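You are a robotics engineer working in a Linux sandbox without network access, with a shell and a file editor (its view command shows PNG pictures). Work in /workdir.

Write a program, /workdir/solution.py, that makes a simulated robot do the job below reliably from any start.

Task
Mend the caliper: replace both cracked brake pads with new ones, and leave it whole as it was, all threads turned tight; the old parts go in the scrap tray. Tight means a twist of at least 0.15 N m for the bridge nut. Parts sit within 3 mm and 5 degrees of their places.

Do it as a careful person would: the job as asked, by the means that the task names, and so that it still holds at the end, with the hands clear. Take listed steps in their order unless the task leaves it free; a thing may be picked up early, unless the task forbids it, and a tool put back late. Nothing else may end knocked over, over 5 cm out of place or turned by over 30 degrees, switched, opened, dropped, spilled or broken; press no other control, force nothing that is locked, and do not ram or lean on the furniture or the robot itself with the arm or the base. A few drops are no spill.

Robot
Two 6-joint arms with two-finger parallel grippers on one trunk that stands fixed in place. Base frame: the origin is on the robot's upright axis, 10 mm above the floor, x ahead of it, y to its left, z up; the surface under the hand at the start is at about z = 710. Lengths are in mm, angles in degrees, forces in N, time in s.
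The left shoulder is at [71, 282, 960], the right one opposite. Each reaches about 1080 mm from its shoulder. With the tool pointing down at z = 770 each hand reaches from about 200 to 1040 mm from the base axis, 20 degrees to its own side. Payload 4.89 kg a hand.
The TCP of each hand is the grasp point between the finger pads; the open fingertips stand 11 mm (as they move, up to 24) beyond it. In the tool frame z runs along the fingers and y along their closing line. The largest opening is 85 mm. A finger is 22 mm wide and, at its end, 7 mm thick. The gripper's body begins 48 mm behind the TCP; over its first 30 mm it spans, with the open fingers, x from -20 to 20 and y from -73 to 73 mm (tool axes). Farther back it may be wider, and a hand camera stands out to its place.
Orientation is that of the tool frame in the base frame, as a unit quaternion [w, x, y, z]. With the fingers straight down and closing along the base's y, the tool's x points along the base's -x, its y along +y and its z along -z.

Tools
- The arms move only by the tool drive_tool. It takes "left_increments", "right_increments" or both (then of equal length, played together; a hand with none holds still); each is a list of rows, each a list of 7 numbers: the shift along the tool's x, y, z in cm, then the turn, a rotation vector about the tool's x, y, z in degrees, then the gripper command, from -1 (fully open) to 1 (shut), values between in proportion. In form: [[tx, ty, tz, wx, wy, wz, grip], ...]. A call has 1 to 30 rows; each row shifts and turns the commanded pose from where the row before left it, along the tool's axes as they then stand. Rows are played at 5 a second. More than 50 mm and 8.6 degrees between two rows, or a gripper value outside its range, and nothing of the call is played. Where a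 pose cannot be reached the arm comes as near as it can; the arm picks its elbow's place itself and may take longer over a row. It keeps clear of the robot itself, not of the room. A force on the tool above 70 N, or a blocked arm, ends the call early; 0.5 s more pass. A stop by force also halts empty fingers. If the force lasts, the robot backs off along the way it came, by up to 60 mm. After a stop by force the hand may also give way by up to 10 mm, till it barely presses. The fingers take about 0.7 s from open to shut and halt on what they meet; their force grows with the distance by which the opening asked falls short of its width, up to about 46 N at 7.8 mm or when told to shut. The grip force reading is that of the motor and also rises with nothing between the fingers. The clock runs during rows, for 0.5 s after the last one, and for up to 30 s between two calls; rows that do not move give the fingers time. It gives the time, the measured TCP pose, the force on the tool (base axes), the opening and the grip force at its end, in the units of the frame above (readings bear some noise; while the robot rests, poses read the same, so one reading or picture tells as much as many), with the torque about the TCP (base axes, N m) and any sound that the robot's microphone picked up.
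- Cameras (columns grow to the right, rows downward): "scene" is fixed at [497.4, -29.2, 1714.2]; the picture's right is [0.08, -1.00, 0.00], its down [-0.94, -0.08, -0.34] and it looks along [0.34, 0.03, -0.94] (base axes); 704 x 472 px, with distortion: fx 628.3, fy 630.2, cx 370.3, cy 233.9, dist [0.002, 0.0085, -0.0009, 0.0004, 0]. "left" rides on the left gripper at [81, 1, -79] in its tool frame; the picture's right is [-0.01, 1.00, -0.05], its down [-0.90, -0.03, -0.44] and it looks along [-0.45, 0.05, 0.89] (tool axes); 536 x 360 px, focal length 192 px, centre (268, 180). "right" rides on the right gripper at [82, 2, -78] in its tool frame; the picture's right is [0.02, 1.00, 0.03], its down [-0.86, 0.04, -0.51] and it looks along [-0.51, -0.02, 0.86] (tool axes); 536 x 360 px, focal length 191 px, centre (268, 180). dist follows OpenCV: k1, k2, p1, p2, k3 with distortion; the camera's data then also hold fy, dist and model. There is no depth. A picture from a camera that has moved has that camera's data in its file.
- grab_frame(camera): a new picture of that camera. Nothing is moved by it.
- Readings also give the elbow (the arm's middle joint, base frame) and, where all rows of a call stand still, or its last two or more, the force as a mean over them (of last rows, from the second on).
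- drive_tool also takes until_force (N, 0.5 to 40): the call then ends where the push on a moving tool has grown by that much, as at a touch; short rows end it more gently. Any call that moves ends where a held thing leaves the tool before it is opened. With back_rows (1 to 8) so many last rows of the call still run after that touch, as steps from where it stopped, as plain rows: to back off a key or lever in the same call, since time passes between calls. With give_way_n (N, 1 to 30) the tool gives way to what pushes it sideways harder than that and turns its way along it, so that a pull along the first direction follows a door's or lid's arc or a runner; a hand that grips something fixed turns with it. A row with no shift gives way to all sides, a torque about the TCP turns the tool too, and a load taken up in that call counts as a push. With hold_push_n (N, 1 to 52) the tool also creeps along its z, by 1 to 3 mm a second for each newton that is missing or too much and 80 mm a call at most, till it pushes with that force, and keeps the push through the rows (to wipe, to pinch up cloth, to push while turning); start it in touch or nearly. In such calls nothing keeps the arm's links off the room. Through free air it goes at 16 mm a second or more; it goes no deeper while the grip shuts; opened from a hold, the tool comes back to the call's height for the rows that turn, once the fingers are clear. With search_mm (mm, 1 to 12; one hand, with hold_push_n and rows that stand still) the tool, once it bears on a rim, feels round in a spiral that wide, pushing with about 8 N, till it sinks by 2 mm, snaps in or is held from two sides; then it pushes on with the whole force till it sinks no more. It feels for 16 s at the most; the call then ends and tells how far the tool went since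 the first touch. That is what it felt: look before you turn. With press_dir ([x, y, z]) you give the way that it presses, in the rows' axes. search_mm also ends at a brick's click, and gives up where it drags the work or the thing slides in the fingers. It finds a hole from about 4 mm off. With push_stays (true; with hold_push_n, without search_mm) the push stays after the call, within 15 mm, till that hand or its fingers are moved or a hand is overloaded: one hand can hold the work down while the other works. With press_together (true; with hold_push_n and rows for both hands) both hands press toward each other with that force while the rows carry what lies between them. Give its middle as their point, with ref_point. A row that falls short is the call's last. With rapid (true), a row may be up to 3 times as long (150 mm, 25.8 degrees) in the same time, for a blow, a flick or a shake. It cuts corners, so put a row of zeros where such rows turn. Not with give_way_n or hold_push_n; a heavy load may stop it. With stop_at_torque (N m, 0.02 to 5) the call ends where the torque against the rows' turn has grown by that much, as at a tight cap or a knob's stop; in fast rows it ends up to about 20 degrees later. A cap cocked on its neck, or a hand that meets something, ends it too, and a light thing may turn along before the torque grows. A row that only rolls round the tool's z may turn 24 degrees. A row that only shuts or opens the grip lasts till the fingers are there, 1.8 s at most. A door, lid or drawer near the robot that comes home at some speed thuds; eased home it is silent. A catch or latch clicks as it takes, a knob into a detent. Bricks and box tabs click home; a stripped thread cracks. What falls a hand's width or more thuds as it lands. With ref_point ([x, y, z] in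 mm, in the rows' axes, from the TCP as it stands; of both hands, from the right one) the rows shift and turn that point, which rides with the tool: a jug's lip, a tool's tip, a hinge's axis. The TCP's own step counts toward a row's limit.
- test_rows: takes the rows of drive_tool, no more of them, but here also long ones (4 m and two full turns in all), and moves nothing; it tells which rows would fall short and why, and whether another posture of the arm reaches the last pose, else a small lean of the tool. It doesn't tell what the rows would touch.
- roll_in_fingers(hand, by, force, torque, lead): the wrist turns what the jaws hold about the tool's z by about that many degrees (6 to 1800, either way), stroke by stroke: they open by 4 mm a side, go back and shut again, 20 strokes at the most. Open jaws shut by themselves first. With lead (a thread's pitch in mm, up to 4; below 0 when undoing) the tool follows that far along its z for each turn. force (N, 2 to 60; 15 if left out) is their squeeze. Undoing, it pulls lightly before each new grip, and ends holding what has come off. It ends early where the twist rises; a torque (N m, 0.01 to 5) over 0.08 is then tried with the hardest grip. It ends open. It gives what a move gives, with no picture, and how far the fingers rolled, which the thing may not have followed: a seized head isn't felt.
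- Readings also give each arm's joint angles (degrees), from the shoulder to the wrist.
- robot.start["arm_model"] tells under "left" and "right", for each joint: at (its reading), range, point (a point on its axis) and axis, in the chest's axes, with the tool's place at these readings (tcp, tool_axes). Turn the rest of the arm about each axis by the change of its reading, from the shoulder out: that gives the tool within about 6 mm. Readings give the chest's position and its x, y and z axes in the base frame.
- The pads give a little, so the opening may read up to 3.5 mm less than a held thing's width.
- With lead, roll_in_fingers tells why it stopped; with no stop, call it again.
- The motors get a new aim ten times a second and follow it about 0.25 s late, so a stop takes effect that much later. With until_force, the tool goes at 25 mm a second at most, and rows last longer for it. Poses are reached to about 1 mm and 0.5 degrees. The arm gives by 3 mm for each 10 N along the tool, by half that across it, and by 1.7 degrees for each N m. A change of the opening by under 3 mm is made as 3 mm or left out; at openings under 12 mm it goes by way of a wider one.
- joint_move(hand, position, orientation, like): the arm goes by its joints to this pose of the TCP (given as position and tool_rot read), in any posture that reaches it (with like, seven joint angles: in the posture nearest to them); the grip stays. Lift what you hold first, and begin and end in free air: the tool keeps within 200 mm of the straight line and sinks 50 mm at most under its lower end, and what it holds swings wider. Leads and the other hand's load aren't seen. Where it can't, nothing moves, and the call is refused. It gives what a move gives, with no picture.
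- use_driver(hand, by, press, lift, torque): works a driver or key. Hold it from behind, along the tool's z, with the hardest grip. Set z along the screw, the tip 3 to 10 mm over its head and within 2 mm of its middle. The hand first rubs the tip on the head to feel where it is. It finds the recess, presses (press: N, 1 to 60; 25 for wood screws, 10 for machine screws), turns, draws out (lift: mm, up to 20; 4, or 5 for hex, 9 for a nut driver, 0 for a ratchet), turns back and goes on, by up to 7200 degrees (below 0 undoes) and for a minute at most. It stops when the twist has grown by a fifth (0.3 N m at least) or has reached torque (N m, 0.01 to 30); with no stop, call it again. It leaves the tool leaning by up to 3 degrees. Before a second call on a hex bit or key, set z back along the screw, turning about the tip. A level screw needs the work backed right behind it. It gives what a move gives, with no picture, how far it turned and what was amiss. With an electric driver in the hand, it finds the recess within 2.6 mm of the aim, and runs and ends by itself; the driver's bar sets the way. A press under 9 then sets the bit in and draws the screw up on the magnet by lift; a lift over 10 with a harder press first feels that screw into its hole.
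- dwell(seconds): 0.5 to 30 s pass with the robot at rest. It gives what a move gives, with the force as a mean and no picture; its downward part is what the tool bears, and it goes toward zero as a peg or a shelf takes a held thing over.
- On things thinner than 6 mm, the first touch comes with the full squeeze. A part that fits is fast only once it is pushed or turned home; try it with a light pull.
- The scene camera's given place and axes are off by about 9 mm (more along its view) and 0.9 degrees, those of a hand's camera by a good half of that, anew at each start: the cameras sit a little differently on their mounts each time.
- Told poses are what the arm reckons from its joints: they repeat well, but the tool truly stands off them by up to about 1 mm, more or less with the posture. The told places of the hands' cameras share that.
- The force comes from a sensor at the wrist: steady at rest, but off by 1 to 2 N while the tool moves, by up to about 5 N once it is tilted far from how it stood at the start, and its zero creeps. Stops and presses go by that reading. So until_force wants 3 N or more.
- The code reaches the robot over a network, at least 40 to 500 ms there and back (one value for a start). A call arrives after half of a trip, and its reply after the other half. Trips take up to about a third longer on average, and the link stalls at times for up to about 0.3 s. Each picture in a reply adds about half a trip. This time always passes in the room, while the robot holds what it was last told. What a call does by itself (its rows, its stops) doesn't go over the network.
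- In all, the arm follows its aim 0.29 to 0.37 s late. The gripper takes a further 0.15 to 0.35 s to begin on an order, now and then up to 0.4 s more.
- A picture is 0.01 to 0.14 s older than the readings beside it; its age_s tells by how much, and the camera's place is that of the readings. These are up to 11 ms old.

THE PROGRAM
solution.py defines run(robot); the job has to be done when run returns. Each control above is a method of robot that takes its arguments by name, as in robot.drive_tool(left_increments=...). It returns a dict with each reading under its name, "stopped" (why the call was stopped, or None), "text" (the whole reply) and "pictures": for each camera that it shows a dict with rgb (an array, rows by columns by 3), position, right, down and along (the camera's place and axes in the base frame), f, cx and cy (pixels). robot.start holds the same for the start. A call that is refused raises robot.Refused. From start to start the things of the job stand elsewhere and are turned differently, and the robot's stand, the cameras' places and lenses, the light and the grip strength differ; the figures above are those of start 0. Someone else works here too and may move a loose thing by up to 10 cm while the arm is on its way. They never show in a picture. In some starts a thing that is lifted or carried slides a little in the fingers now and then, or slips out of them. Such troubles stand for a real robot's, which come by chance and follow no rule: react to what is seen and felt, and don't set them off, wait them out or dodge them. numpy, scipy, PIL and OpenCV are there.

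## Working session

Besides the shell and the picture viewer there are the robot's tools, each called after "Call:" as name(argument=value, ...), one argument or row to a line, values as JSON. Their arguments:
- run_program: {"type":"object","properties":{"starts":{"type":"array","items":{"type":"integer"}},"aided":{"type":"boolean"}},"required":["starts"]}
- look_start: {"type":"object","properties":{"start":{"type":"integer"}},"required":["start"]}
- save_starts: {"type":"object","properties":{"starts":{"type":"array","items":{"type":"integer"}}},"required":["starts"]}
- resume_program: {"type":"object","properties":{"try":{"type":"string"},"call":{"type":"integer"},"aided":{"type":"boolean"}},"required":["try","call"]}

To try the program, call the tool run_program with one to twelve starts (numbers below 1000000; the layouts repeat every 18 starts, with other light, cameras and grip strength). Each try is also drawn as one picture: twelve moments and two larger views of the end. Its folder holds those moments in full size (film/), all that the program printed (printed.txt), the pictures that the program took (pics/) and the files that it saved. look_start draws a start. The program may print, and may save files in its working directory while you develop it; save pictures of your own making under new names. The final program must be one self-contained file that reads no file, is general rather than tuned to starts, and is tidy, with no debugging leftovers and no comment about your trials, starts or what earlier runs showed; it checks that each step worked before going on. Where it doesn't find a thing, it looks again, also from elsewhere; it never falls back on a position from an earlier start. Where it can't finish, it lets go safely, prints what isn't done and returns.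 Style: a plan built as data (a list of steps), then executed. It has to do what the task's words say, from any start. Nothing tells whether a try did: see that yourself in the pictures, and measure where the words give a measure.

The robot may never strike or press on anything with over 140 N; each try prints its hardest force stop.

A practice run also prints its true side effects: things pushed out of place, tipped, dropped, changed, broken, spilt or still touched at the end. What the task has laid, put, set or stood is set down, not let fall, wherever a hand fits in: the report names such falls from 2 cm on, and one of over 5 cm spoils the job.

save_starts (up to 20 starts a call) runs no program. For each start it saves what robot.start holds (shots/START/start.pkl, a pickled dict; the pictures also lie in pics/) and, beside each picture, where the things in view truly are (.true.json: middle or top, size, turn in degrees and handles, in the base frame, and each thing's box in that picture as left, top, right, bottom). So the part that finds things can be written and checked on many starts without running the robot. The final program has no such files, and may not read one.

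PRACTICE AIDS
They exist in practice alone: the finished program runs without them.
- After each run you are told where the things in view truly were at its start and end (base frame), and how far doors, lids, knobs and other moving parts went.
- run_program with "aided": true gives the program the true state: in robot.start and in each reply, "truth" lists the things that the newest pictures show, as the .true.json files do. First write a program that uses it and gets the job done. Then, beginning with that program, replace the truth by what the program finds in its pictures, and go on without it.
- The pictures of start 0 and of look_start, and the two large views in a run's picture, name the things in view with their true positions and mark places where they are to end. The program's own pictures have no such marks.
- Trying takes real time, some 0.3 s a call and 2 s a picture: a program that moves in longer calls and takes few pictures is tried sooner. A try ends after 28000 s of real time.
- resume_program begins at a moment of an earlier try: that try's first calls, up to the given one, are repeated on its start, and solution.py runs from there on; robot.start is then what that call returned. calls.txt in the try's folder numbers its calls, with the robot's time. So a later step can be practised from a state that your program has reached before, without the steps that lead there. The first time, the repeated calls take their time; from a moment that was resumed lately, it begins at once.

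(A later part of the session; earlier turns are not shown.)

```bash
cd /workdir && cat src/40_hand.py src/50_bench.py
```

```text
# --------------------------------------------------------------------------------------
# One arm with its gripper and camera
# --------------------------------------------------------------------------------------

DOWN = frame(turn=(0, 180, 0))
STILL = np.zeros(6)


def way_out(tool):
    """The direction nearest to straight up in which the open fingers come off a part."""
    way = UP - tool[2, 1] * tool[:3, 1]
    return way / length(way)


class Trouble(Exception):
    """Something did not go as expected; the step may be tried again."""


class Hand:
    """Keeps track of the commanded pose, since the robot takes only increments."""

    BASE = np.array([60.0, 420.0, 960.0])
    WRIST_BACK, WRIST_ASIDE, WRIST_LINK = 242.0, 134.0, 100.0
    MAX_STRETCH, MAX_ROLL, MAX_LEAN = 802.0, 163.0, 54.0
    FULL_OPENING = 85.0
    MOUNT_ERROR = (5, 5, 10, 0.7, 0.7, 0.7)  # how far the camera may sit from its told pose
    GIVE = 0.3  # mm for each newton along the tool

    def __init__(self, robot, name, side):
        self.robot, self.name, self.side = robot, name, side
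        self.base = self.BASE * (1, side, 1)
        self.rest = frame((520, side * 560, 1030)) @ DOWN
        self.reply = robot.start
        self.pose = self.measured_pose()
        self.opening = min(self.FULL_OPENING, self.read("width"))
        self.last_picture = None
        self.mount_error = np.eye(4)
        self.camera = inverse(self.pose) @ camera_pose(self.picture())
        self.palette = None

    def read(self, quantity):
        return np.array(self.reply[f"{self.name}_{quantity}"], float)

    def measured_pose(self):
        pose = frame(self.read("position"))
        pose[:3, :3] = Rotation.from_quat(np.roll(self.read("tool_rot"), -1)).as_matrix()
        return pose

    def picture(self):
        self.last_picture = self.robot.grab_frame(camera=self.name)["pictures"][self.name]
        return self.last_picture

    def view_of(self, picture):
        eye = camera_pose(picture) @ self.mount_error
        gripper = Body(gripper_shape(round(float(self.read("width")))), eye @ inverse(self.camera))
        return View(picture, eye, [gripper], self.palette)

    def remount(self, correction):
        """Corrects the camera's pose, in its own axes."""
        self.mount_error, self.camera = self.mount_error @ correction, self.camera @ correction

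    def look(self):
        """Takes a picture; its camera's pose also tells the tool's more finely than a reading."""
        view = self.view_of(self.picture())
        self.pose = view.pose @ inverse(self.camera)
        return view

    def heading(self, pose):
        """Direction of the arm's plane with the tool at this pose."""
        x, y, _ = apply(pose, -self.WRIST_BACK * UP) - self.base
        return np.degrees(np.arctan2(y, x) + self.side * np.arcsin(min(1, self.WRIST_ASIDE / np.hypot(x, y))))

    def wrist(self, pose):
        """The wrist's joints with the tool at this pose; x runs along their link and y across the arm's plane."""
        plane = upright(*apply(pose, -self.WRIST_BACK * UP), self.heading(pose))
        forward, _, upward = pose[:3, 2] @ plane[:3, :3]
        return Body(WRIST, plane @ frame(turn=(0, -np.degrees(np.arctan2(forward, -upward)), 0)), (1, self.side, 1))

    def stretch(self, pose):
        """Distance from the shoulder to the forearm's end with the tool at this pose."""
        return length(self.wrist(pose).world((-self.WRIST_LINK, self.WRIST_ASIDE, 0)) - self.base)

    def bodies(self, pose, opening):
        return Body(gripper_shape(round(opening), True), pose), self.wrist(pose)

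    def posture(self, pose):
        """Position, lean and yaw of a tool pose; the yaw is unwrapped as the wrist would take it."""
        axis = np.cross(-UP, pose[:3, 2])
        lean = axis / (length(axis) + 1e-12) * (180 - tilt_of(pose))
        heading = self.heading(pose)
        return np.r_[pose[:3, 3], lean, heading + wrapped(yaw_of(frame(turn=-lean) @ pose @ DOWN) - heading)]

    def roll(self, pose):
        return self.posture(pose)[6] - self.heading(pose)

    def reaches(self, pose):
        return (tilt_of(pose @ DOWN) < self.MAX_LEAN and 330 < self.stretch(pose) < self.MAX_STRETCH
                and abs(self.roll(pose)) < self.MAX_ROLL)

    def drive(self, steps, **options):
        """Plays steps given in mm and degrees; returns whether all of them were played."""
        grip = 1 - 2 * min(self.opening / self.FULL_OPENING, 1)
        for first in range(0, len(steps), 30):
            batch = np.array(steps[first:first + 30], float)
            rows = np.column_stack([batch[:, :3] / 10, batch[:, 3:], np.full(len(batch), grip)])
            try:
                self.reply = self.robot.drive_tool(**{f"{self.name}_increments": rows.tolist()}, **options)
            except self.robot.Refused as refusal:
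                raise Trouble(f"a move was refused: {refusal}") from refusal
            self.pose = functools.reduce(nudged, batch, self.pose)
            if self.reply["stopped"] or length(self.read("position") - self.pose[:3, 3]) > 12:
                self.pose = self.measured_pose()
                return False
        return True

    def route(self, here, there, pace=40):
        """The poses that lead from here to there, at most `pace` apart, easing in and out."""
        start = self.posture(here)
        way = self.posture(there) - start
        rows = max(length(way[:3]) / pace, (length(way[3:6]) + abs(way[6])) / 8)
        count = int(np.ceil(rows + min(2, 3 * rows) + 1e-6))
        speeds = np.array([min(k + 1, count - k, 3) for k in range(count)])
        postures = start + np.outer(np.cumsum(speeds) / speeds.sum(), way)
        return [frame(posture[:3], posture[3:6]) @ upright(0, 0, 0, posture[6]) @ DOWN for posture in postures]

    def follow(self, poses):
        if not self.drive([*map(between, [self.pose, *poses], poses)] + [STILL] * 2):
            raise Trouble(f"the {self.name} arm was stopped: {self.reply['stopped']}")

    def move(self, *poses):
        """Goes through free air from pose to pose."""
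        self.follow(sum(map(self.route, [self.pose, *poses], poses), []))

    def feel(self, shift, force, pace=2.0):
        """Shifts the tool until it meets that force, which it then eases; returns how far it got."""
        start, unloaded = self.pose, self.read("ft_force")
        way = np.asarray(shift) / length(shift)
        count = min(30, int(np.ceil(length(shift) / pace)))
        if self.drive([np.r_[start[:3, :3].T @ shift / count, 0, 0, 0]] * count, until_force=force):
            ahead = length(shift)
        else:
            self.drive([STILL] * 2)
            ahead = (self.read("position") - start[:3, 3]) @ way
        load = max(0, (unloaded - self.read("ft_force")) @ way)
        if load > 1.5:
            ahead = (self.read("position") - start[:3, 3]) @ way
            self.drive([np.r_[start[:3, :3].T @ way * -self.GIVE * (load - 1), 0, 0, 0]])
        self.pose = frame(ahead * way) @ start
        return ahead

    def grip(self, opening):
        self.opening = max(0.0, opening)
        self.drive([STILL] * 3)
        return self.read("width")


# --------------------------------------------------------------------------------------
# What is on the bench, and where
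# --------------------------------------------------------------------------------------


@dataclass(frozen=True)
class Kind:
    """How a kind of thing looks and, for a part, how it is gripped."""

    shape: Shape
    symmetry: int  # the turn after which it looks the same
    material: str  # the material whose colour tells it from other things
    colour: object
    handles: tuple = ()  # closing axis, middle and width; the first handle is that of the upright part
    depth: float = 0  # how far the fingers reach below the middle of the first handle
    play: float = 0  # how much wider the jaws open
    squeeze: float = 85  # how much narrower they are asked to shut
    leans: tuple = (0,)  # how the tool may lean about the closing line


@dataclass(frozen=True)
class Grasp:
    tool: np.ndarray  # the tool's pose in the part's axes
    width: float
    opening: float
    cost: float = 0


NUT_HANDLES = (("y", (0, 0, 7), 13), ("x", (0, 0, 5.5), 15), ("z", (0, 0, 5.5), 11))
BRIDGE_HANDLES = (*[("y", (x, 0, 22), 14) for x in (0, -26, 26)], *[("y", (x, 0, 6), 21.6) for x in (0, -35, 35)],
                  *[("z", (x, y, 14.2), 28.4) for x in (0, -27, 27) for y in (-6, 6)])
SPRING_HANDLES = (*[("y", (x, 0, 7.5), 42) for x in (27, -27, 0)], *[("x", (0, y, 5), 84) for y in (-18, 18)],
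                  *[("z", (x, y, 6.3), 12.5) for x in (0, -27, 27) for y in (-17, 17)])
PAD_HANDLES = (("y", (0, 0, 67), 5.2), ("x", (0, 0, 64), 24.6), ("x", (0, -11, 40), 80.4),
               *[("z", (x, 0, 26), 52) for x in (-28, 28)],
               *[("y", (x, -5.8, z), 16.8) for x in (-32, 32) for z in (10, 42)])
PAD_LEANS = (0, -10, 10, -20, 20)

KINDS = {
    "caliper": Kind(CALIPER, 180, "housing", View.is_red),
    "rack": Kind(RACK, 180, "wood", View.is_tan),
    "tray": Kind(TRAY, 180, "tray", View.is_plain),
    "nut": Kind(NUT, 60, "nut", View.is_plain, NUT_HANDLES, depth=4.5, play=7.5),
    "bridge": Kind(BRIDGE, 180, "bridge", View.is_red, BRIDGE_HANDLES, depth=6.5, play=11, leans=(0, -15, 15)),
    "spring": Kind(SPRING, 180, "spring", View.is_plain, SPRING_HANDLES, depth=4, play=11, squeeze=6),
    "old pad": Kind(PAD, 360, "backplate", View.is_plain, PAD_HANDLES, depth=9.5, play=13, leans=PAD_LEANS),
    "new pad": Kind(PAD, 360, "backplate", View.is_blue, PAD_HANDLES, depth=9.5, play=13, leans=PAD_LEANS),
}

# Each part's seat in the caliper's axes: x, y, z and yaw.
SEATS = {
    "right nut": (STUD_X, 0, 84.1, 30), "left nut": (-STUD_X, 0, 84.1, 30),
    "bridge": (0, 0, 71.6, 0), "spring": (0, 0, 70.3, 0),
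    "far old pad": (0, 26.3, 17.8, 0), "near old pad": (0, -26.3, 17.8, 180),
    "far new pad": (0, 26.3, 17.8, 0), "near new pad": (0, -26.3, 17.8, 180),
}


def cost_of(choice):
    return choice[0]


class Thing:
    def __init__(self, name):
        self.name = name
        self.kind = next(kind for ending, kind in KINDS.items() if name.endswith(ending))
        self.body = None
        self.support = None  # the thing that it rests in, if it is not on the bench top

    def grasp(self, handle, turn, lean, overlap, aside=0, cost=0):
        """A grasp whose fingertips stand `overlap` beyond the handle's middle and `aside` from it."""
        axis, middle, width = handle
        width *= self.body.size[0]
        closing = {"x": (0, 0, 90), "y": (0, 0, 0), "z": (90, 0, 0)}[axis]
        tool = (turn @ frame(middle * self.body.size, closing) @ DOWN @ frame(turn=(0, lean, 0))
                @ frame((aside, 0, overlap - tip_reach(width))))
        return Grasp(tool, width, min(width + self.kind.play, Hand.FULL_OPENING), cost)

    def usual_grasps(self):
        """Grasps from the part's upper side, as its seat needs them."""
        kind = self.kind
        for turn, lean in itertools.product(symmetries(min(180, kind.symmetry)), kind.leans):
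            overlap = (kind.depth - 11 * abs(np.sin(np.radians(lean)))) / np.cos(np.radians(lean))
            yield self.grasp(kind.handles[0], turn, lean, overlap)

    def spare_grasps(self):
        """Grasps from all sides, for a part that has fallen."""
        own = self.body.at(np.eye(4))
        turns = symmetries(120 if self.kind.symmetry == 60 else 360)
        for handle, turn, lean, overlap, aside in itertools.product(
                self.kind.handles, turns, range(0, 360, 15), (7, 3), (0, -7, 7)):
            cost = 7 - overlap + abs(aside) + abs(handle[1][0]) / 8
            grasp = self.grasp(handle, turn, lean, overlap, aside, cost)
            if (tilt_of(self.body.pose @ grasp.tool @ DOWN) < Hand.MAX_LEAN and grasp.opening > grasp.width + 2
                    and Body(gripper_shape(round(grasp.width + 2)), grasp.tool).distance(own.wire).min() > 0):
                yield from (replace(grasp, tool=grasp.tool @ flip) for flip in symmetries(180))


class Bench:
    MIDDLE, HALF_SPANS, CELL = (740, 0, 715), (400, 760), 4
    FAIR_MATCH, GOOD_MATCH, SURE_MATCH = 0.62, 0.72, 0.9
    UNKNOWN_HEIGHT = 120  # taken for the rim of things that are no part of the job; wide ones are taken as higher
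    UPRIGHT = 4  # a tilt that counts as none
    ROLL_COSTS = {0: 0, 15: 22, 30: 48, 38: 70, 60: 220, 90: 200, 120: 225, 150: 320}  # up to 38, a part rights itself

    def __init__(self):
        self.things = {name: Thing(name) for name in ("caliper", "rack", "tray", *SEATS)}
        self.caliper, self.rack, self.tray = (self.things[name] for name in ("caliper", "rack", "tray"))
        self.height = self.grid = self.room = self.skyline = self.clutter = None

    def seat(self, part, lift=0):
        *place, yaw = SEATS[part.name]
        return self.caliper.body.pose @ upright(*(place + lift * UP) * self.caliper.body.size, yaw)

    def misfit(self, part):
        """The twist that leads from a part's seat to where it is."""
        seat = self.seat(part)
        return min((between(seat @ turn, part.body.pose) for turn in symmetries(part.kind.symmetry)), key=length)

    def in_seat(self, part):
        """Whether a part is in its place; a nut may still be up on its thread."""
        error = self.misfit(part)
        if part.kind.shape is NUT:
            error[2], error[5] = max(0, abs(error[2]) - THREAD_LENGTH), 0
        return length(error[:3]) < 2.8 and length(error[3:]) < 4

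    def moved_along(self, thing, body):
        """The other known things' bodies, were this thing moved with what rests in it."""
        return {other: other.body.at(body.pose @ inverse(thing.body.pose) @ other.body.pose)
                if other.support is thing else other.body
                for other in self.things.values() if other is not thing and other.body}

    def around(self, thing, body):
        return [other for other in self.moved_along(thing, body).values()
                if length((other.middle - body.middle)[:2]) < 260]

    def update(self, thing, body):
        for other, moved in self.moved_along(thing, body).items():
            other.body = moved
        thing.body = body

    def match(self, thing, guesses, views, freedom, reaches=Fit.NEAR, pivot=None, least=FAIR_MATCH, enough=SURE_MATCH):
        """Fits each guess in turn and notes the best fit. Returns its score, or 0 if none scores enough."""
        if thing is self.tray:  # its walls stand out by their tint rather than their brightness
            views = [view.against_bench() for view in views]
            reaches = np.maximum(reaches, 2.5)
        best = None
        for guess in guesses:
            others = self.around(thing, guess)
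            fit = Fit(guess, views, freedom, others, reaches, pivot=pivot)
            shown = np.concatenate([thing.kind.colour(view, view.colours_of(thing.kind.material, fit.body, others))
                                    for view in views])
            if fit.score > (best.score + 0.01 if best else least) and shown.sum() > 0.3 * len(shown):
                best = fit
                if best.score > enough:
                    break
        if not best:
            return 0
        self.update(thing, best.body)
        return best.score

    def track(self, thing, views):
        """Finds a thing again close to where it was."""
        turns = (0, -20, 20) if thing.kind.symmetry == 60 else (0,)
        guesses = [thing.body.at(thing.body.pose @ upright(0, 0, 0, turn)) for turn in turns]
        tipped = tilt_of(thing.body.pose) > self.UPRIGHT
        freedom = (3, 3, 1, tipped, tipped, 15 if len(turns) > 1 else 3)
        return any(self.match(thing, guesses, views, freedom, reaches=reaches, pivot=frame(thing.body.middle),
                              least=self.GOOD_MATCH - 0.1 * tipped) for reaches in (Fit.NEAR, Fit.FAR))

    def search(self, thing, views, freedom=(8, 8, 0.5, 0, 0, 15), least=FAIR_MATCH):
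        """Looks for a thing that stands upright anywhere on the bench top."""
        body = thing.body.at(np.eye(4)).resting_on(self.height)
        grid = level_grid((*self.MIDDLE[:2], body.middle[2]), self.HALF_SPANS, 2 if thing.name in SEATS else 4)
        yes, no = coverage(views, View.is_thing, grid)
        known = [other.body for other in self.things.values() if other.body and thing not in (other, other.support)]
        guesses = [guess.spun(turn) for guess in footprint_matches(body, grid, (yes > 0) & (no == 0), no > 0, 6)
                   if all(other.distance(guess.middle[None] - np.outer((0, 6, 12), UP)).min() > 0 for other in known)
                   for turn in range(0, thing.kind.symmetry, 180)]
        outlines = [view.against_bench() for view in views]
        guesses = (Fit(guess, outlines, freedom, self.around(thing, guess), Fit.ROUGH).body for guess in guesses)
        found = self.match(thing, guesses, views, freedom, least=least)
        if found:
            thing.support = None
        return found

    def hunt(self, part, views, spot):
        """Looks for a part that may lie any way up, and on anything, near a spot."""
        colour = View.is_red if part.kind.colour is View.is_red else View.is_dull
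        swarm = Swarm(part.body, views, [*self.moved_along(part, part.body).values()], colour)
        guesses = [part.body, *(part.body.at(self.seat(part, lift)) for lift in (0, THREAD_LENGTH)),
                   *swarm.best(*self.tumbles(part, spot))]
        turn = 200 / length(np.ptp(part.body.points, axis=0))
        score = self.match(part, guesses, views, (2, 2, 2, 6, turn, turn), enough=1)
        if not (self.search(part, views, least=max(score, self.GOOD_MATCH)) or score):
            return False
        pose = part.body.pose
        if part.kind.shape is NUT and tilt_of(pose) > 90:
            pose = pose @ frame(2 * NUT.middle * part.body.size, (180, 0, 0))
        part.body = part.body.at(pose)
        if tilt_of(pose) < (15 if part.kind.shape is NUT else self.UPRIGHT):
            part.body = part.body.levelled()
        part.support = next((holder for holder in (self.caliper, self.rack, self.tray)
                             if self.under(self.footprint(holder.body.points), part.body.middle)), None)
        return True

    def strays(self, part, views):
        """Spots where something lies on the bench top that was bare, the nearest to the part first."""
        yes, no = coverage(views, View.is_thing, self.grid + 5 * UP)
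        free = (self.room > 12) & ~ndimage.binary_dilation(self.relief(part) > self.height + 1, iterations=3)
        patches, count = ndimage.label((yes > 0) & (no == 0) & free)
        least = np.sort(np.ptp(part.body.shape.points, axis=0))[::2].prod() / 3 / self.CELL ** 2
        spots = [self.grid[patches == k].mean(0) for k in range(1, count + 1) if (patches == k).sum() > least]
        return sorted(spots, key=lambda spot: length(spot - part.body.middle))

    def tumbles(self, part, spot, count=40000):
        """Ways in which a part may have come to rest near a spot: places of its middle, and rotations."""
        random = np.random.default_rng(0)
        wildness = random.choice((0.4, 1, 2.2), (count, 1))
        yaw, pitch, x, y = (random.normal(0, (25, 20, 25, 25), (count, 4)) * wildness).T
        roll, flat = random.uniform(-180, 180, count), random.random(count) < 0.4
        angles = yaw + yaw_of(part.body.pose), pitch * ~flat, np.where(flat, 90 * np.round(roll / 90), roll)
        turns = Rotation.from_euler("ZYX", np.column_stack(angles), degrees=True).as_matrix()
        places = np.column_stack([spot[0] + x, spot[1] + y, 0 * x])
        wire = random.choice(part.body.shape.wire - part.body.shape.middle, 60) * part.body.size
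        points = wire @ turns.transpose(0, 2, 1) + places[:, None]
        on_top = (self.under(self.relief(part), points) - points[..., 2]).max(1)
        places[:, 2] = np.maximum(on_top - random.exponential(12, count), self.height - points[..., 2].min(1))
        return places, turns

    def cells(self, points):
        return np.clip((points - self.grid[0, 0])[..., :2] / self.CELL, 0, np.array(self.grid.shape[:2]) - 1)

    def footprint(self, points):
        return filled_hull(self.cells(points)[:, ::-1], self.grid.shape[:2])

    def under(self, chart, points):
        return chart[tuple(np.moveaxis(self.cells(points).round().astype(int), -1, 0))]

    def chart(self, views):
        """Maps the bench top: how much room each spot has, and where unknown things stand."""
        self.height = self.caliper.body.pose[2, 3]
        self.grid = level_grid((*self.MIDDLE[:2], self.height), self.HALF_SPANS, self.CELL)
        seen_bare = ndimage.binary_opening(coverage(views, View.is_thing, self.grid)[1], iterations=2)
        patches = ndimage.label(seen_bare)[0]
        bare = patches == np.bincount(patches.ravel(), minlength=2)[1:].argmax() + 1
        for thing in (self.caliper, self.rack, self.tray):
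            bare |= ndimage.binary_dilation(self.footprint(thing.body.points), iterations=2)
        bare = ndimage.binary_closing(bare, iterations=3)
        self.room = ndimage.distance_transform_edt(bare) * self.CELL
        unknown = ndimage.binary_erosion(self.footprint(self.grid[bare]), iterations=8) & ~bare
        heights = self.UNKNOWN_HEIGHT + np.clip(3 * (self.CELL * ndimage.distance_transform_edt(unknown) - 40), 0, 180)
        self.skyline = self.height + ndimage.maximum_filter(unknown * heights, 7)
        rims = self.grid[unknown & ndimage.binary_dilation(bare)]
        tops = (self.grid + heights[..., None] * UP)[::4, ::4][(heights > self.UNKNOWN_HEIGHT)[::4, ::4]]
        self.clutter = np.vstack([tops] + [rims + z * UP for z in range(0, self.UNKNOWN_HEIGHT + 1, 20)])

    def is_over_clutter(self, points):
        return self.skyline is None or (points[:, 2] > self.under(self.skyline, points)).all()

    def relief(self, part):
        """A chart of how high everything but the part stands."""
        heights = self.skyline
        for body in self.moved_along(part, part.body).values():
            for corners in map(body.world, body.shape.corners):
                heights = np.maximum(heights, self.footprint(corners) * corners[:, 2].max())
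        return heights

    def clearance(self, body, part):
        """Distance from a body to the nearest thing other than the part."""
        near = self.clutter[length(self.clutter - body.middle) < 260]
        gaps = [body.distance(near).min() - 15] if len(near) else [np.inf]
        for other in self.around(part, body):
            gaps += [body.distance(other.wire).min(), other.distance(body.points).min()]
        return min(gaps)

    def parking_places(self, part, suits):
        """Poses on the bare bench top for a part, with their costs: near it, and with room around.

        A part that cannot be held upright is put down rolled over as little as may be.
        """
        squares = {}
        spots = self.grid[::5, ::5][self.room[::5, ::5] > 40]
        turns = (0,) if part.kind.symmetry == 60 else (0, -45, 45, 90)
        for spot, turn in itertools.product(spots[length(spots - self.caliper.body.middle) < 420], turns):
            body = part.body.at(upright(*spot, yaw_of(part.body.pose) + turn))
            room = self.under(self.room, body.wire).min()
            gap = min(room - 10, self.clearance(body, part)) if room > 30 else 0
            if gap > 20:
                way = length((spot - part.body.middle)[:2]) + abs(turn) / 3
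                cost = way / 5 + spot[0] / 30 + max(0, 50 - gap) + max(0, 90 - room) / 4
                squares.setdefault((*spot // 60, turn), []).append((cost, body.pose))
        places = sorted((min(square, key=cost_of) for square in squares.values()), key=cost_of)
        places = itertools.islice((place for place in places if suits(place[1])), 15 * len(turns))
        landings = [(cost, part.body.at(turn @ frame(turn=(roll, 0, 0))).resting_on(0).pose)
                    for angle, cost in self.ROLL_COSTS.items() for roll in {angle, -angle}
                    for turn in symmetries(min(180, part.kind.symmetry))]
        return sorted(((cost + extra, pose @ landing) for cost, pose in places for extra, landing in landings),
                      key=cost_of)
```

```bash
cd /workdir && head -c 29000 src/60_job.py
```

```text
# --------------------------------------------------------------------------------------
# The skills that the plan is made of
# --------------------------------------------------------------------------------------


class Job:
    HEADROOM = 128  # above the bench top, for a hand that travels
    CARRY_HEIGHT, CARRY_PACE = 12, 15
    TIGHT, TIGHT_AIM = 0.2, 0.3
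    TRAY_LEAN = 42
    NEARLY_DOWN = 4.5
    PEEK = 17  # a lift that leaves the bridge on its studs
    LOOKOUTS = ((690, 1030), (600, 1100), (760, 1060))  # x and z of the tool, for views of the whole bench

    def __init__(self, robot):
        self.hands = [Hand(robot, "left", 1), Hand(robot, "right", -1)]
        self.hand = self.hands[0]
        self.bench = Bench()
        self.held = None
        self.grasp = self.first_grasp = None  # as last seen, and as it was taken

    # Moving about

    def use(self, hand):
        """Makes this the working hand and takes the other out of its way."""
        for other in self.hands:
            if other is not hand and length(between(other.pose, other.rest)) > 10:
                self.hand = other
                self.travel(other.rest)
        self.hand = hand

    def load(self, hand, tool, part=None, grasp=None):
        """Points on the hand, its wrist and the part in it."""
        held = [part.body.at(tool @ inverse(grasp.tool))] if part else []
        return np.vstack([body.wire for body in (*hand.bodies(tool, grasp.width if part else 20), *held)])

    def aloft(self, hand, tool, part=None, grasp=None):
        """The tool's pose, raised until its load clears all that is on the bench."""
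        ceiling = (self.bench.height or Bench.MIDDLE[2] + 25) + self.HEADROOM
        return raised(tool, max(0, ceiling - self.load(hand, tool, part, grasp)[:, 2].min()))

    def travel(self, tool):
        hand = self.hand
        hand.move(*[self.aloft(hand, end, self.held, self.grasp) for end in (hand.pose, tool)], tool)

    def rises(self, *tools):
        """How far the tool has to be raised from each pose for its load to clear what is below."""
        relief = ndimage.maximum_filter(self.bench.relief(self.held), 7)
        loads = (self.load(self.hand, tool, self.held, self.grasp) for tool in tools)
        return np.array([np.max(self.bench.under(relief, load) - load[:, 2]) for load in loads])

    def carry(self, tool):
        """Takes the held part over that pose, slowly and low, so that a slip does little harm."""
        hand = self.hand
        route = [hand.pose, *hand.route(hand.pose, tool, self.CARRY_PACE)]
        levels = np.array([pose[2, 3] for pose in route])
        least = levels + self.rises(*route) + self.CARRY_HEIGHT
        least[0] = max(least[0], levels[0])
        rows = np.arange(len(route))
        heights = np.max(least - self.CARRY_PACE * abs(rows - rows[:, None]), axis=1)
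        first, *rest = map(raised, route, heights - levels)
        hand.follow(hand.route(hand.pose, first, self.CARRY_PACE) + rest)

    def look_at(self, point, tool, distance=130, slant=0.15):
        """Takes the camera over a point, with the tool turned as given but leaning out if need be."""
        hand = self.hand
        outward = np.cross(point - hand.base, UP)
        sight = hand.camera[:3, 3] + distance * np.array([-slant, 0, 1])
        for lean in range(0, 50, 3):
            pose = frame(turn=lean * outward / length(outward)) @ tool
            pose[:3, 3] += point - apply(pose, sight)
            pose = self.aloft(hand, raised(pose, max(0, point[2] + 45 - pose[2, 3])), self.held, self.grasp)
            if hand.stretch(pose) < hand.MAX_STRETCH - 4 and self.bench.is_over_clutter(self.load(hand, pose)):
                break
        excess = hand.roll(pose) - np.clip(hand.roll(pose), -hand.MAX_ROLL, hand.MAX_ROLL)
        self.travel(pose @ upright(0, 0, 0, excess))
        return hand.look()

    def open_wide(self):
        """Has the next move take the fingers out of the camera's way, unless they hold something."""
        if not self.holding():
            self.hand.opening = Hand.FULL_OPENING

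    # Finding things

    def overview(self, hand, x=690, height=1030):
        self.use(hand)
        self.open_wide()
        pictures = []
        for y in (420, 120):
            self.travel(frame((x, hand.side * y, height)) @ DOWN)
            pictures.append(hand.picture())
        return pictures

    def spot_caliper(self, views):
        """The caliper's rough place, from the red patch of its housing."""
        body = Body(HOUSING, frame(Bench.MIDDLE))
        grid = level_grid(body.middle, Bench.HALF_SPANS, Bench.CELL)
        yes, no = coverage(views, View.is_red, grid)
        red = yes / np.maximum(yes + no, 1)
        for guess in footprint_matches(body, grid, red, 1 - red, 3):
            guess.pose = upright(*guess.pose[:3, 3], wrapped(yaw_of(guess.pose) + 90, 180) - 90)
            fit = Fit(guess, [view.red_patch(guess) for view in views], (15, 15, 8, 0, 0, 10, 0.03),
                      reaches=(12, 8, 5, 3), mount=Hand.MOUNT_ERROR)
            if fit.score > 0.3:
                return Body(CALIPER, fit.body.pose, fit.body.size)
        return None

    def assemble(self, caliper):
        """Notes the caliper's place, with its old parts in their seats."""
        self.bench.caliper.body = caliper
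        for part in self.bench.things.values():
            if part.name in SEATS and part.kind is not KINDS["new pad"]:
                part.body = Body(part.kind.shape, self.bench.seat(part), caliper.size)
                part.support = self.bench.caliper

    def feel_height(self):
        """How much higher the bridge is to the touch than it looks."""
        hand, bridge = self.hand, self.bench.things["bridge"].body
        tool = frame((*bridge.middle[:2], bridge.points[:, 2].max() + tip_reach(0) + 8)) @ DOWN
        if not hand.reaches(self.aloft(hand, tool)):
            return 0
        hand.opening = 0
        self.travel(tool)
        gap = hand.feel(-13 * UP, 4, pace=1)
        hand.move(self.aloft(hand, tool))
        return 8 - gap

    def calibrate(self, pictures):
        """Finds how the working hand's camera sits, and the caliper's place, from views all round it."""
        hand, bench = self.hand, self.bench
        for yaw, lean, distance in ((-90, 0, 160), (0, -12, 210), (0, 22, 160), (90, 0, 160), (150, 0, 160)):
            turn = upright(0, 0, 0, yaw_of(bench.caliper.body.pose) + 90 - hand.side * yaw)
            self.look_at(bench.caliper.body.world(70 * UP), turn @ DOWN @ frame(turn=(0, lean, 0)), distance)
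            pictures = [*pictures, hand.last_picture]
        for shape, reaches in ((HOUSING, (60, 50, 40, 30, 25, 20)), (HOUSING, (20, 15, 10, 8, 6, 4)),
                               (CALIPER, Fit.NEAR), (CALIPER, Fit.NEAR)):
            views = [hand.view_of(picture) for picture in pictures]
            body = Body(shape, bench.caliper.body.pose, bench.caliper.body.size)
            fit = Fit(body, [view.red_patch(body) if shape is HOUSING else view for view in views],
                      (9, 9, 9, 0, 0, 3, 0.03), bench.around(bench.caliper, body), reaches, hand.MOUNT_ERROR)
            hand.remount(fit.mount)
            self.assemble(Body(CALIPER, fit.body.pose, fit.body.size))
        if fit.score < 0.75:
            raise Trouble("the caliper is not seen clearly")

        rise = self.feel_height()
        hand.remount(inverse(hand.camera) @ raised(hand.camera, -rise))
        self.assemble(fit.body.at(raised(fit.body.pose, rise)))
        in_tool = [View(picture, hand.camera, [], None) for picture in pictures]
        fingers = Fit(Body(OPEN_FINGERS, np.eye(4)), in_tool, (1, 1, 0.3))
        if fingers.score > 0.8:
            hand.camera = frame(fingers.body.pose[:3, 3] * (-1, -1, 0)) @ hand.camera

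        views, caliper = [hand.view_of(picture) for picture in pictures], bench.caliper.body
        hand.palette = [np.median(chroma(np.vstack([view.colours_of(material, caliper) for view in views])), 0)
                        for material in ("plate", "background")]
        bench.height = caliper.pose[2, 3]
        return [hand.view_of(picture) for picture in pictures]

    def survey(self):
        bench, high, views = self.bench, [], []
        for hand in self.hands[::-1]:
            pictures = []
            for x, height in self.LOOKOUTS:
                pictures += self.overview(hand, x, height)
                caliper = bench.caliper.body if high else self.spot_caliper([*map(hand.view_of, pictures)])
                if caliper:
                    break
            else:
                raise Trouble("the caliper is not found")
            self.assemble(caliper)
            views += self.calibrate(pictures)
            high += map(hand.view_of, pictures)
        if not self.find_supplies(high):
            high = [hand.view_of(picture) for hand in self.hands for picture in self.overview(hand, *self.LOOKOUTS[2])]
            if not self.find_supplies(high):
                raise Trouble("the tray or the new pads are not found")
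        bench.chart(views)

    def find_supplies(self, views):
        """Finds the tray, and the rack with the new pads; returns whether all of them were seen."""
        bench, size = self.bench, self.bench.caliper.body.size
        pads = [bench.things[name] for name in ("far new pad", "near new pad")]
        bench.rack.body, bench.tray.body = Body(RACK, np.eye(4), size), Body(TRAY, np.eye(4))
        for pad, x in zip(pads, (-56, 56)):
            pad.body, pad.support = Body(PAD, frame((x, 5.8, RACK_FLOOR) * size), size), bench.rack
        return (bench.search(bench.tray, views, (8, 8, 0.5, 0, 0, 10, 0.03, 0.04, 0.04))
                and bench.search(bench.rack, views)
                and all(bench.match(pad, [pad.body, pad.body.spun(180)], views, (2, 2, 1, 2, 1, 2))
                        or bench.search(pad, views) for pad in pads))

    def inspect(self, thing, spot):
        """Looks for a thing near a spot, from three sides."""
        bench = self.bench
        if not self.holding():
            self.use(min(self.hands, key=lambda hand: length(spot - hand.base) - 60 * (hand is self.hand)))
        self.open_wide()
        heading = self.hand.heading(frame(spot) @ DOWN)
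        views = [self.look_at(spot, upright(0, 0, 0, heading + yaw) @ DOWN, 180, 0.5) for yaw in (-120, 0, 120)]
        if thing.name not in SEATS:
            return bench.track(thing, views) or bench.search(thing, views)
        return bench.hunt(thing, views, spot)

    def seek(self, thing):
        """Looks for a thing where it was last, then all over the bench."""
        bench, spot = self.bench, thing.body.middle
        if self.inspect(thing, np.r_[spot[:2], min(spot[2], bench.under(bench.relief(thing), spot) + 10)]):
            return
        hands = [self.hand] if self.holding() else sorted(self.hands, key=lambda hand: hand is not self.hand)
        views = [hand.view_of(picture) for hand in hands for picture in self.overview(hand)]
        if not any(self.inspect(thing, spot) for spot in bench.strays(thing, views)[:4]):
            raise Trouble(f"the {thing.name} is not found")

    def find(self, thing, view):
        """Finds a thing in this view or, failing that, in further ones."""
        bench = self.bench
        if thing.support:
            self.find(thing.support, view)
        if not (bench.track(thing, [view]) or bench.search(thing, [view], least=0.8)):
            self.seek(thing)

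    # Choosing how to grip

    def effort(self, hand, part, pose, grasp, limit=np.inf):
        """How awkward it is to hold a part at this pose in this way; inf if it cannot be done within the limit."""
        tool = pose @ grasp.tool
        cost = tilt_of(tool @ DOWN) / 2
        if cost > limit or not hand.reaches(tool):
            return np.inf
        above = self.aloft(hand, tool, part, grasp)
        cost += max(0, hand.stretch(above) - 770) / 3 + abs(hand.roll(tool)) / 40
        bodies = [*hand.bodies(tool, grasp.opening), hand.bodies(tool, grasp.width)[0]]
        gap = min(body.points[:, 2].min() for body in bodies) - self.bench.height
        if cost > limit or gap < -3 or not hand.reaches(above):
            return np.inf
        gap = min(gap, *(self.bench.clearance(body, part) for body in bodies))
        return cost + max(0, 12 - gap) + 15 * max(0, 1 - gap) if gap > -3 else np.inf

    def best_goal(self, hand, part, grasp, goals, limit=np.inf):
        """The cheapest of the goals (cost, pose), which come sorted, for a part held in this way."""
        best = np.inf, None
        for cost, pose in goals:
            if cost >= limit:
                break
            cost += self.effort(hand, part, pose, grasp, limit - cost)
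            if cost < limit:
                limit, best = cost, (cost, pose)
        return best

    def best_grip(self, part, pose, goals, anyhow=False):
        """The hand and grasp that take a part from this pose to one of the goals, if there are any."""
        limit, best = np.inf, None
        for grasps in (part.usual_grasps, part.spare_grasps):
            picks = [(self.effort(hand, part, pose, grasp) + grasp.cost + 3 * (hand is not self.hand), hand, grasp)
                     for hand, grasp in itertools.product(self.hands, grasps())]
            for cost, hand, grasp in sorted(picks, key=cost_of):
                if cost < limit:
                    cost += self.best_goal(hand, part, grasp, goals, limit - cost)[0]
                if cost < limit:
                    limit, best = cost, (hand, grasp)
            if best or not anyhow or self.bench.in_seat(part):
                break
        return best

    # Taking and putting

    def take(self, part, goals, anyhow=False):
        """Shuts a hand on the part so that it can go to one of the goals."""
        for _ in range(4):
            grip = self.best_grip(part, part.body.pose, goals, anyhow)
            if not grip:
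                raise Trouble(f"the {part.name} is out of reach")
            hand, grasp = grip
            self.use(hand)
            hand.opening = grasp.opening
            expected = part.body.pose
            first = self.look_at(part.body.middle, expected @ grasp.tool)
            self.find(part, first)
            change = between(expected, part.body.pose)
            if length(change[:3]) > 10 or length(change[3:]) > 35 or hand is not self.hand:
                continue
            hand.opening = grasp.opening
            out = way_out(part.body.pose @ grasp.tool)
            self.travel(frame(32 * out) @ part.body.pose @ grasp.tool)
            second = hand.look()
            if self.bench.track(part, [second]) and self.bench.track(part, [first, second]):
                break
            self.seek(part)
        else:
            raise Trouble(f"the {part.name} is not seen from close by")
        hand.move(frame(22 * out) @ part.body.pose @ grasp.tool)
        if hand.feel(-22 * out, 5) < 20.5:
            raise Trouble(f"the fingers meet something beside the {part.name}")
        if abs(hand.grip(grasp.width - part.kind.squeeze) - grasp.width) > 3:
            raise Trouble(f"the fingers have not caught the {part.name}")
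        self.held, self.grasp, self.first_grasp = part, grasp, grasp

    def holding(self):
        """Whether the part is still in the hand; its place is noted as the hand's."""
        if self.held:
            self.held.body = self.held.body.at(self.hand.pose @ inverse(self.grasp.tool))
            if self.hand.read("width") < self.grasp.width - 3.5:
                self.held = None
        return self.held is not None

    def check_hold(self, part):
        if not self.holding():
            raise Trouble(f"the {part.name} slipped from the fingers")

    def pull(self, part, height):
        """Raises the held part straight up."""
        got = self.hand.feel(height * UP, 30, 4)
        self.check_hold(part)
        if got < height - 3:
            self.hand.feel(-(got + 1) * UP, 5)
            self.let_go()
            raise Trouble(f"the {part.name} is stuck")

    def part_from_spring(self, bridge):
        """Raises the bridge on its studs. If the spring is seen to come along, it is rubbed off on them."""
        hand, spring = self.hand, self.bench.things["spring"]
        self.pull(bridge, self.PEEK)
        clinging = spring.body.at(raised(spring.body.pose, self.PEEK))
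        others = self.bench.around(spring, clinging)
        for x, y in [(2.2, 0), (0, 2.2), (-2.2, 0), (0, -2.2)] * 5:
            if Fit(clinging, [hand.look()], (0.5, 0.5, 0.3), others, (2, 1.5, 1.5)).score < Bench.FAIR_MATCH:
                return
            hand.drive([(*shift, 0, 0, 0) for shift in (8 * UP, (x, y, 0), -4 * UP, -4 * UP, (-x, -y, 0), 0 * UP)])
            self.check_hold(bridge)
        hand.feel(-(self.PEEK + 2) * UP, 4)
        self.let_go()
        raise Trouble("the spring clings to the bridge")

    def lift(self, part):
        if self.bench.in_seat(part) and part.kind.shape is NUT:
            self.unscrew(part)
        elif self.bench.in_seat(part) and part.kind.shape is BRIDGE:
            self.part_from_spring(part)
        self.pull(part, max(0, *self.rises(self.hand.pose)) + 5)
        part.support = None

    def check_grasp(self, view):
        """Measures how the part sits in the fingers."""
        part, tool, bench = self.held, self.hand.pose, self.bench
        self.grasp = self.first_grasp
        self.check_hold(part)
        pivot = tool @ frame((tip_reach(self.grasp.width) - part.kind.depth) * UP)
        slides = [frame((x, 0, z), (0, turn, 0)) for turn in (0, -8, 8, -16, 16) for x in (0, -5, 5) for z in (0, 4)]
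        guesses = [part.body.at(pivot @ slide @ inverse(pivot) @ part.body.pose) for slide in slides]
        score = bench.match(part, guesses[:1], [view], (0.5, 0.5, 0.5, 0.5, 1.5, 1), pivot=pivot)
        slid = score < bench.SURE_MATCH and bench.match(part, guesses, [view], (3, 0.7, 3, 1, 6, 1.5), pivot=pivot,
                                                        least=max(score + 0.06, bench.GOOD_MATCH))
        self.grasp = replace(self.grasp, tool=inverse(part.body.pose) @ tool)
        if slid:
            self.first_grasp = self.grasp

    def let_go(self):
        self.holding()
        self.hand.grip(self.grasp.opening)
        self.held = None

    def lower(self, part, height):
        """Lowers the held part, edging away from what it rubs on; returns how far short of that height it rests."""
        hand, unloaded = self.hand, self.hand.read("ft_force")
        for _ in range(4):
            height -= hand.feel(-(height + 6) * UP, 4)
            self.check_hold(part)
            rub = (hand.read("ft_force") - unloaded) * (1, 1, 0)
            if height < self.NEARLY_DOWN or length(rub) < 1.3:
                break
            hand.drive([between(hand.pose, frame(0.8 * rub / length(rub)) @ hand.pose)])
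        return height

    def set_down(self, part, goal, support=None, shifts=((0, 0),)):
        """Lowers the held part onto a pose on its support until it rests there."""
        hand = self.hand
        anchor = support.body.pose if support else None
        self.carry(goal @ self.grasp.tool)
        for x, y in shifts:
            view, pose = hand.look(), goal
            self.check_grasp(view)
            if support:
                if not self.bench.track(support, [view]):
                    self.find(support, view)
                    raise Trouble(f"the {support.name} was not seen where it had been")
                pose = support.body.pose @ inverse(anchor) @ goal
            tool = pose @ self.grasp.tool @ frame((x, y, 0))
            height = max(0, *self.rises(tool)) + 5
            hand.move(raised(tool, height))
            short = self.lower(part, height)
            if short < self.NEARLY_DOWN:
                part.support = support
                return
            hand.feel((height + 4 - short) * UP, 30, 4)
        raise Trouble(f"the {part.name} does not go down into its place")

    def release(self, part):
        """Lets go of the part, backs off and sees where it lies."""
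        self.let_go()
        self.hand.move(frame(35 * way_out(self.hand.pose)) @ self.hand.pose)
        if tilt_of(part.body.pose) < 10:
            part.body = part.body.levelled()
            self.find(part, self.hand.look())
        else:
            self.seek(part)

    def pick_up(self, part, goals, anyhow):
        """Gets the part into the air; returns the goal to go for."""
        if not self.holding():
            self.take(part, goals, anyhow)
            self.lift(part)
        goal = self.best_goal(self.hand, part, self.grasp, goals)[1]
        if goal is None:
            raise Trouble(f"no place for the {part.name} is within reach")
        return goal

    def park(self, part, suits=lambda pose: True):
        self.set_down(part, self.pick_up(part, self.bench.parking_places(part, suits), anyhow=True))
        self.release(part)

    def fetch(self, part, goals, anyhow=False):
        """Picks the part up, by way of the bench if it has to change hands or to be stood up first."""
        for _ in range(4):
            if (self.best_goal(self.hand, part, self.grasp, goals)[0] < np.inf if self.holding()
                    else self.best_grip(part, part.body.pose, goals, anyhow)):
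                return self.pick_up(part, goals, anyhow)
            self.park(part, lambda pose: self.best_grip(part, pose, goals))
        raise Trouble(f"the {part.name} cannot be gripped as it has to be")

    # Threads

    def regrip(self, nut, direction):
        """Opens, winds the wrist to the start of a stroke in that direction and shuts on the flats again."""
        hand = self.hand
        self.let_go()
        back = -direction * 60 * ((hand.MAX_ROLL + direction * hand.roll(hand.pose)) // 60)
        floor = self.bench.seat(nut)[2, 3]
        hand.pose = raised(hand.pose, hand.read("position")[2] - hand.pose[2, 3])
        rise = max(nut.body.pose[2, 3] + 2, floor + 5.2) + tip_reach(self.grasp.width) - hand.pose[2, 3]
        count = int(abs(back) // 24) + 1
        hand.drive([(0, 0, -rise, 0, 0, 0)] + [(0, 0, 0, 0, 0, -back / count)] * count + [STILL] * 2)
        unloaded = hand.read("ft_force")[2], hand.read("moment")[2]
        if abs(hand.grip(0) - self.grasp.width) > 2.5:
            raise Trouble(f"the fingers have lost the {nut.name}")
        nut.body = nut.body.at(nut.body.pose @ upright(0, 0, 0, back))
        self.held = nut
        self.grasp = self.first_grasp = replace(self.grasp, tool=inverse(nut.body.pose) @ hand.pose)
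        return unloaded

    def turn(self, nut, angle, pace=23.5, push=0, **options):
        """Turns the held nut (anticlockwise from above is positive), following its thread."""
        hand, count = self.hand, int(abs(angle) // pace) + 1
        step = np.array([0, 0, PITCH * nut.body.size[2] / 360, 0, 0, 1]) * -angle / count
        start = hand.pose
        finished = hand.drive([step + (0, 0, push, 0, 0, 0)] + [step] * (count - 1), **options)
        hand.pose = nudged(start, step * count * (hand.roll(hand.pose) - hand.roll(start)) / angle)
        self.check_hold(nut)
        return finished

    def unscrew(self, nut):
        hand = self.hand
        for _ in range(11):
            force, _ = self.regrip(nut, 1)
            self.turn(nut, hand.MAX_ROLL - 1 - hand.roll(hand.pose))
            hand.drive([(0, 0, -2, 0, 0, 0)] + [STILL] * 3)
            if force - hand.read("ft_force")[2] < 2 and self.holding():
                return
            hand.drive([(0, 0, 2, 0, 0, 0)])
        self.let_go()
        raise Trouble(f"the {nut.name} does not come off its thread")

    def snug(self, nut):
        """Turns the nut on in short steps; returns the highest twist that it withstood."""
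        hand, peak = self.hand, 0
        _, moment = self.regrip(nut, -1)
        width = hand.read("width")
        for _ in range(8):
            self.turn(nut, -10)
            peak = max(peak, hand.read("moment")[2] - moment)
            if peak > self.TIGHT_AIM or hand.read("width") > width + 0.9:
                break
        return peak

    # The plan's steps

    def set_aside(self, part):
        if self.holding() or part.support or tilt_of(part.body.pose) > Bench.UPRIGHT:
            self.park(part)

    def lay_down(self, pad):
        """Lowers a pad that stands aslant in the tray, by the finger that is under it."""
        hand, bench, self.held = self.hand, self.bench, None
        for opening in range(15, 86, 10):
            hand.grip(opening)
        hand.move(hand.pose @ frame(-25 * UP))
        foot = np.array([0, -14.2, 2]) * pad.body.size
        flat = pad.body.pose @ frame(foot, (90 - self.TRAY_LEAN, 0, 0)) @ frame(-foot)
        guesses = [pad.body.at(flat @ frame(-slide * UP)) for slide in (9, 0, 18, 27)]
        pad.body = guesses[0]
        view = self.look_at(bench.tray.body.middle, DOWN, 200)
        bench.track(bench.tray, [view])
        if not bench.match(pad, guesses, [view], (8, 1, 8, 1, 8, 1), reaches=Fit.FAR):
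            raise Trouble(f"the {pad.name} is not seen in the tray")

    def scrap(self, pad):
        """Lays a pad in a free half of the tray: flat if it can be held so, else from a slant."""
        bench, tray = self.bench, self.bench.tray.body
        if pad.support is bench.tray and not self.holding() and tray.local(pad.body.middle)[2] < 30:
            return
        taken = [tray.local(part.body.middle)[0] for part in bench.things.values()
                 if part.support is bench.tray and part is not pad]
        goals = []
        for half, turn in itertools.product([-np.sign(taken[0])] if taken else SIGNS, symmetries(180)):
            pose = tray.pose @ frame((half * 45 * tray.size[0], 0, 0), (0, 0, 90)) @ turn
            for foot, roll in ((45, self.TRAY_LEAN), (37, 90), (-37, -90)):
                body = pad.body.at(pose @ frame((0, foot, 0), (roll, 0, 0)))
                goals.append((0, body.resting_on(tray.pose[2, 3] + TRAY_FLOOR).pose))
        self.set_down(pad, self.fetch(pad, goals, anyhow=True), bench.tray)
        if abs(self.grasp.tool[1, 1]) > 0.9:
            self.lay_down(pad)
        else:
            self.release(pad)
        if pad.support is not bench.tray:
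            raise Trouble(f"the {pad.name} is not in the tray")

    def fit(self, part):
        bench = self.bench
        if self.holding() or not bench.in_seat(part):
            seat = bench.seat(part, THREAD_LENGTH if part.kind.shape is NUT else 0)
            goals = [(0, seat @ turn) for turn in symmetries(part.kind.symmetry)]
            shifts = [(0, 0), (0, 0), (1, 0), (-1, 0), (0, 1), (0, -1), (2, 0), (-2, 0)]
            self.set_down(part, self.fetch(part, goals), bench.caliper, shifts)
            self.release(part)
        if not bench.in_seat(part):
            raise Trouble(f"the {part.name} does not sit in its place")

    def tighten(self, nut):
        self.fit(nut)
        self.take(nut, [(0, nut.body.pose)])
        hand, floor = self.hand, self.bench.seat(nut)[2, 3]
        for _ in range(14):
            self.regrip(nut, -1)
            pace = 23.5 if nut.body.pose[2, 3] > floor + 2.8 else 11
            free = self.turn(nut, 1 - hand.MAX_ROLL - hand.roll(hand.pose), pace, push=0.8, stop_at_torque=0.15)
            if not free and self.snug(nut) > self.TIGHT:
                break
        else:
            self.let_go()
            raise Trouble(f"the {nut.name} does not get tight")
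        self.release(nut)
        if length(self.bench.misfit(nut)[:3]) > 2.5:
            raise Trouble(f"the {nut.name} is not down on the bridge")

    def withdraw(self):
        self.use(self.hands[0])
        self.travel(self.hand.rest)

    def recover(self, part=None):
        """Gets the working hand up and clear after a mishap, and sees where the part is now."""
        hand = self.hand
        if not self.holding():
            hand.grip(max(hand.opening, hand.read("width") + 8))
        hand.feel(25 * (UP if self.held else way_out(hand.pose)), 30, 5)
        hand.move(self.aloft(hand, hand.pose, self.held, self.grasp))
        if part and not self.holding():
            self.seek(part)

    def unload(self):
        """Lowers the held part onto whatever is below and lets go of it."""
        self.hand.feel(-250 * UP, 5)
        self.let_go()
```

```bash
cd /workdir && tail -c +29001 src/60_job.py; cat src/70_plan.py
```

```text
# --------------------------------------------------------------------------------------
# The plan
# --------------------------------------------------------------------------------------

RETRIES = 6
PLAN = [
    ("find the caliper, the new pads and the tray", Job.survey, None),
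    ("take off the left nut", Job.set_aside, "left nut"),
    ("take off the right nut", Job.set_aside, "right nut"),
    ("take off the bridge", Job.set_aside, "bridge"),
    ("take off the spring", Job.set_aside, "spring"),
    ("scrap the near cracked pad", Job.scrap, "near old pad"),
    ("scrap the far cracked pad", Job.scrap, "far old pad"),
    ("fit the far new pad", Job.fit, "far new pad"),
    ("fit the near new pad", Job.fit, "near new pad"),
    ("fit the spring", Job.fit, "spring"),
    ("fit the bridge", Job.fit, "bridge"),
    ("put on the left nut", Job.fit, "left nut"),
    ("tighten the left nut", Job.tighten, "left nut"),
    ("put on the right nut", Job.fit, "right nut"),
    ("tighten the right nut", Job.tighten, "right nut"),
    ("take the hands clear", Job.withdraw, None),
]


def attempt(action, *arguments):
    """Runs an action; returns whether it went through."""
    try:
        action(*arguments)
    except Trouble as trouble:
        print(f"  {trouble}")
        return False
    return True


def execute(job, step):
    title, skill, name = step
    parts = [job.bench.things[name]] if name else []
    print(title)
    return attempt(skill, job, *parts) or any(
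        attempt(job.recover, *parts) and attempt(skill, job, *parts) for _ in range(RETRIES))


def run(robot):
    job = Job(robot)
    for number, step in enumerate(PLAN):
        if not execute(job, step):
            if job.holding() and not attempt(job.park, job.held) and job.holding():
                attempt(job.unload)
            attempt(job.recover)
            attempt(job.withdraw)
            print("Not done: " + "; ".join(title for title, _, _ in PLAN[number:-1]))
            return
    print("The caliper is mended.")
```

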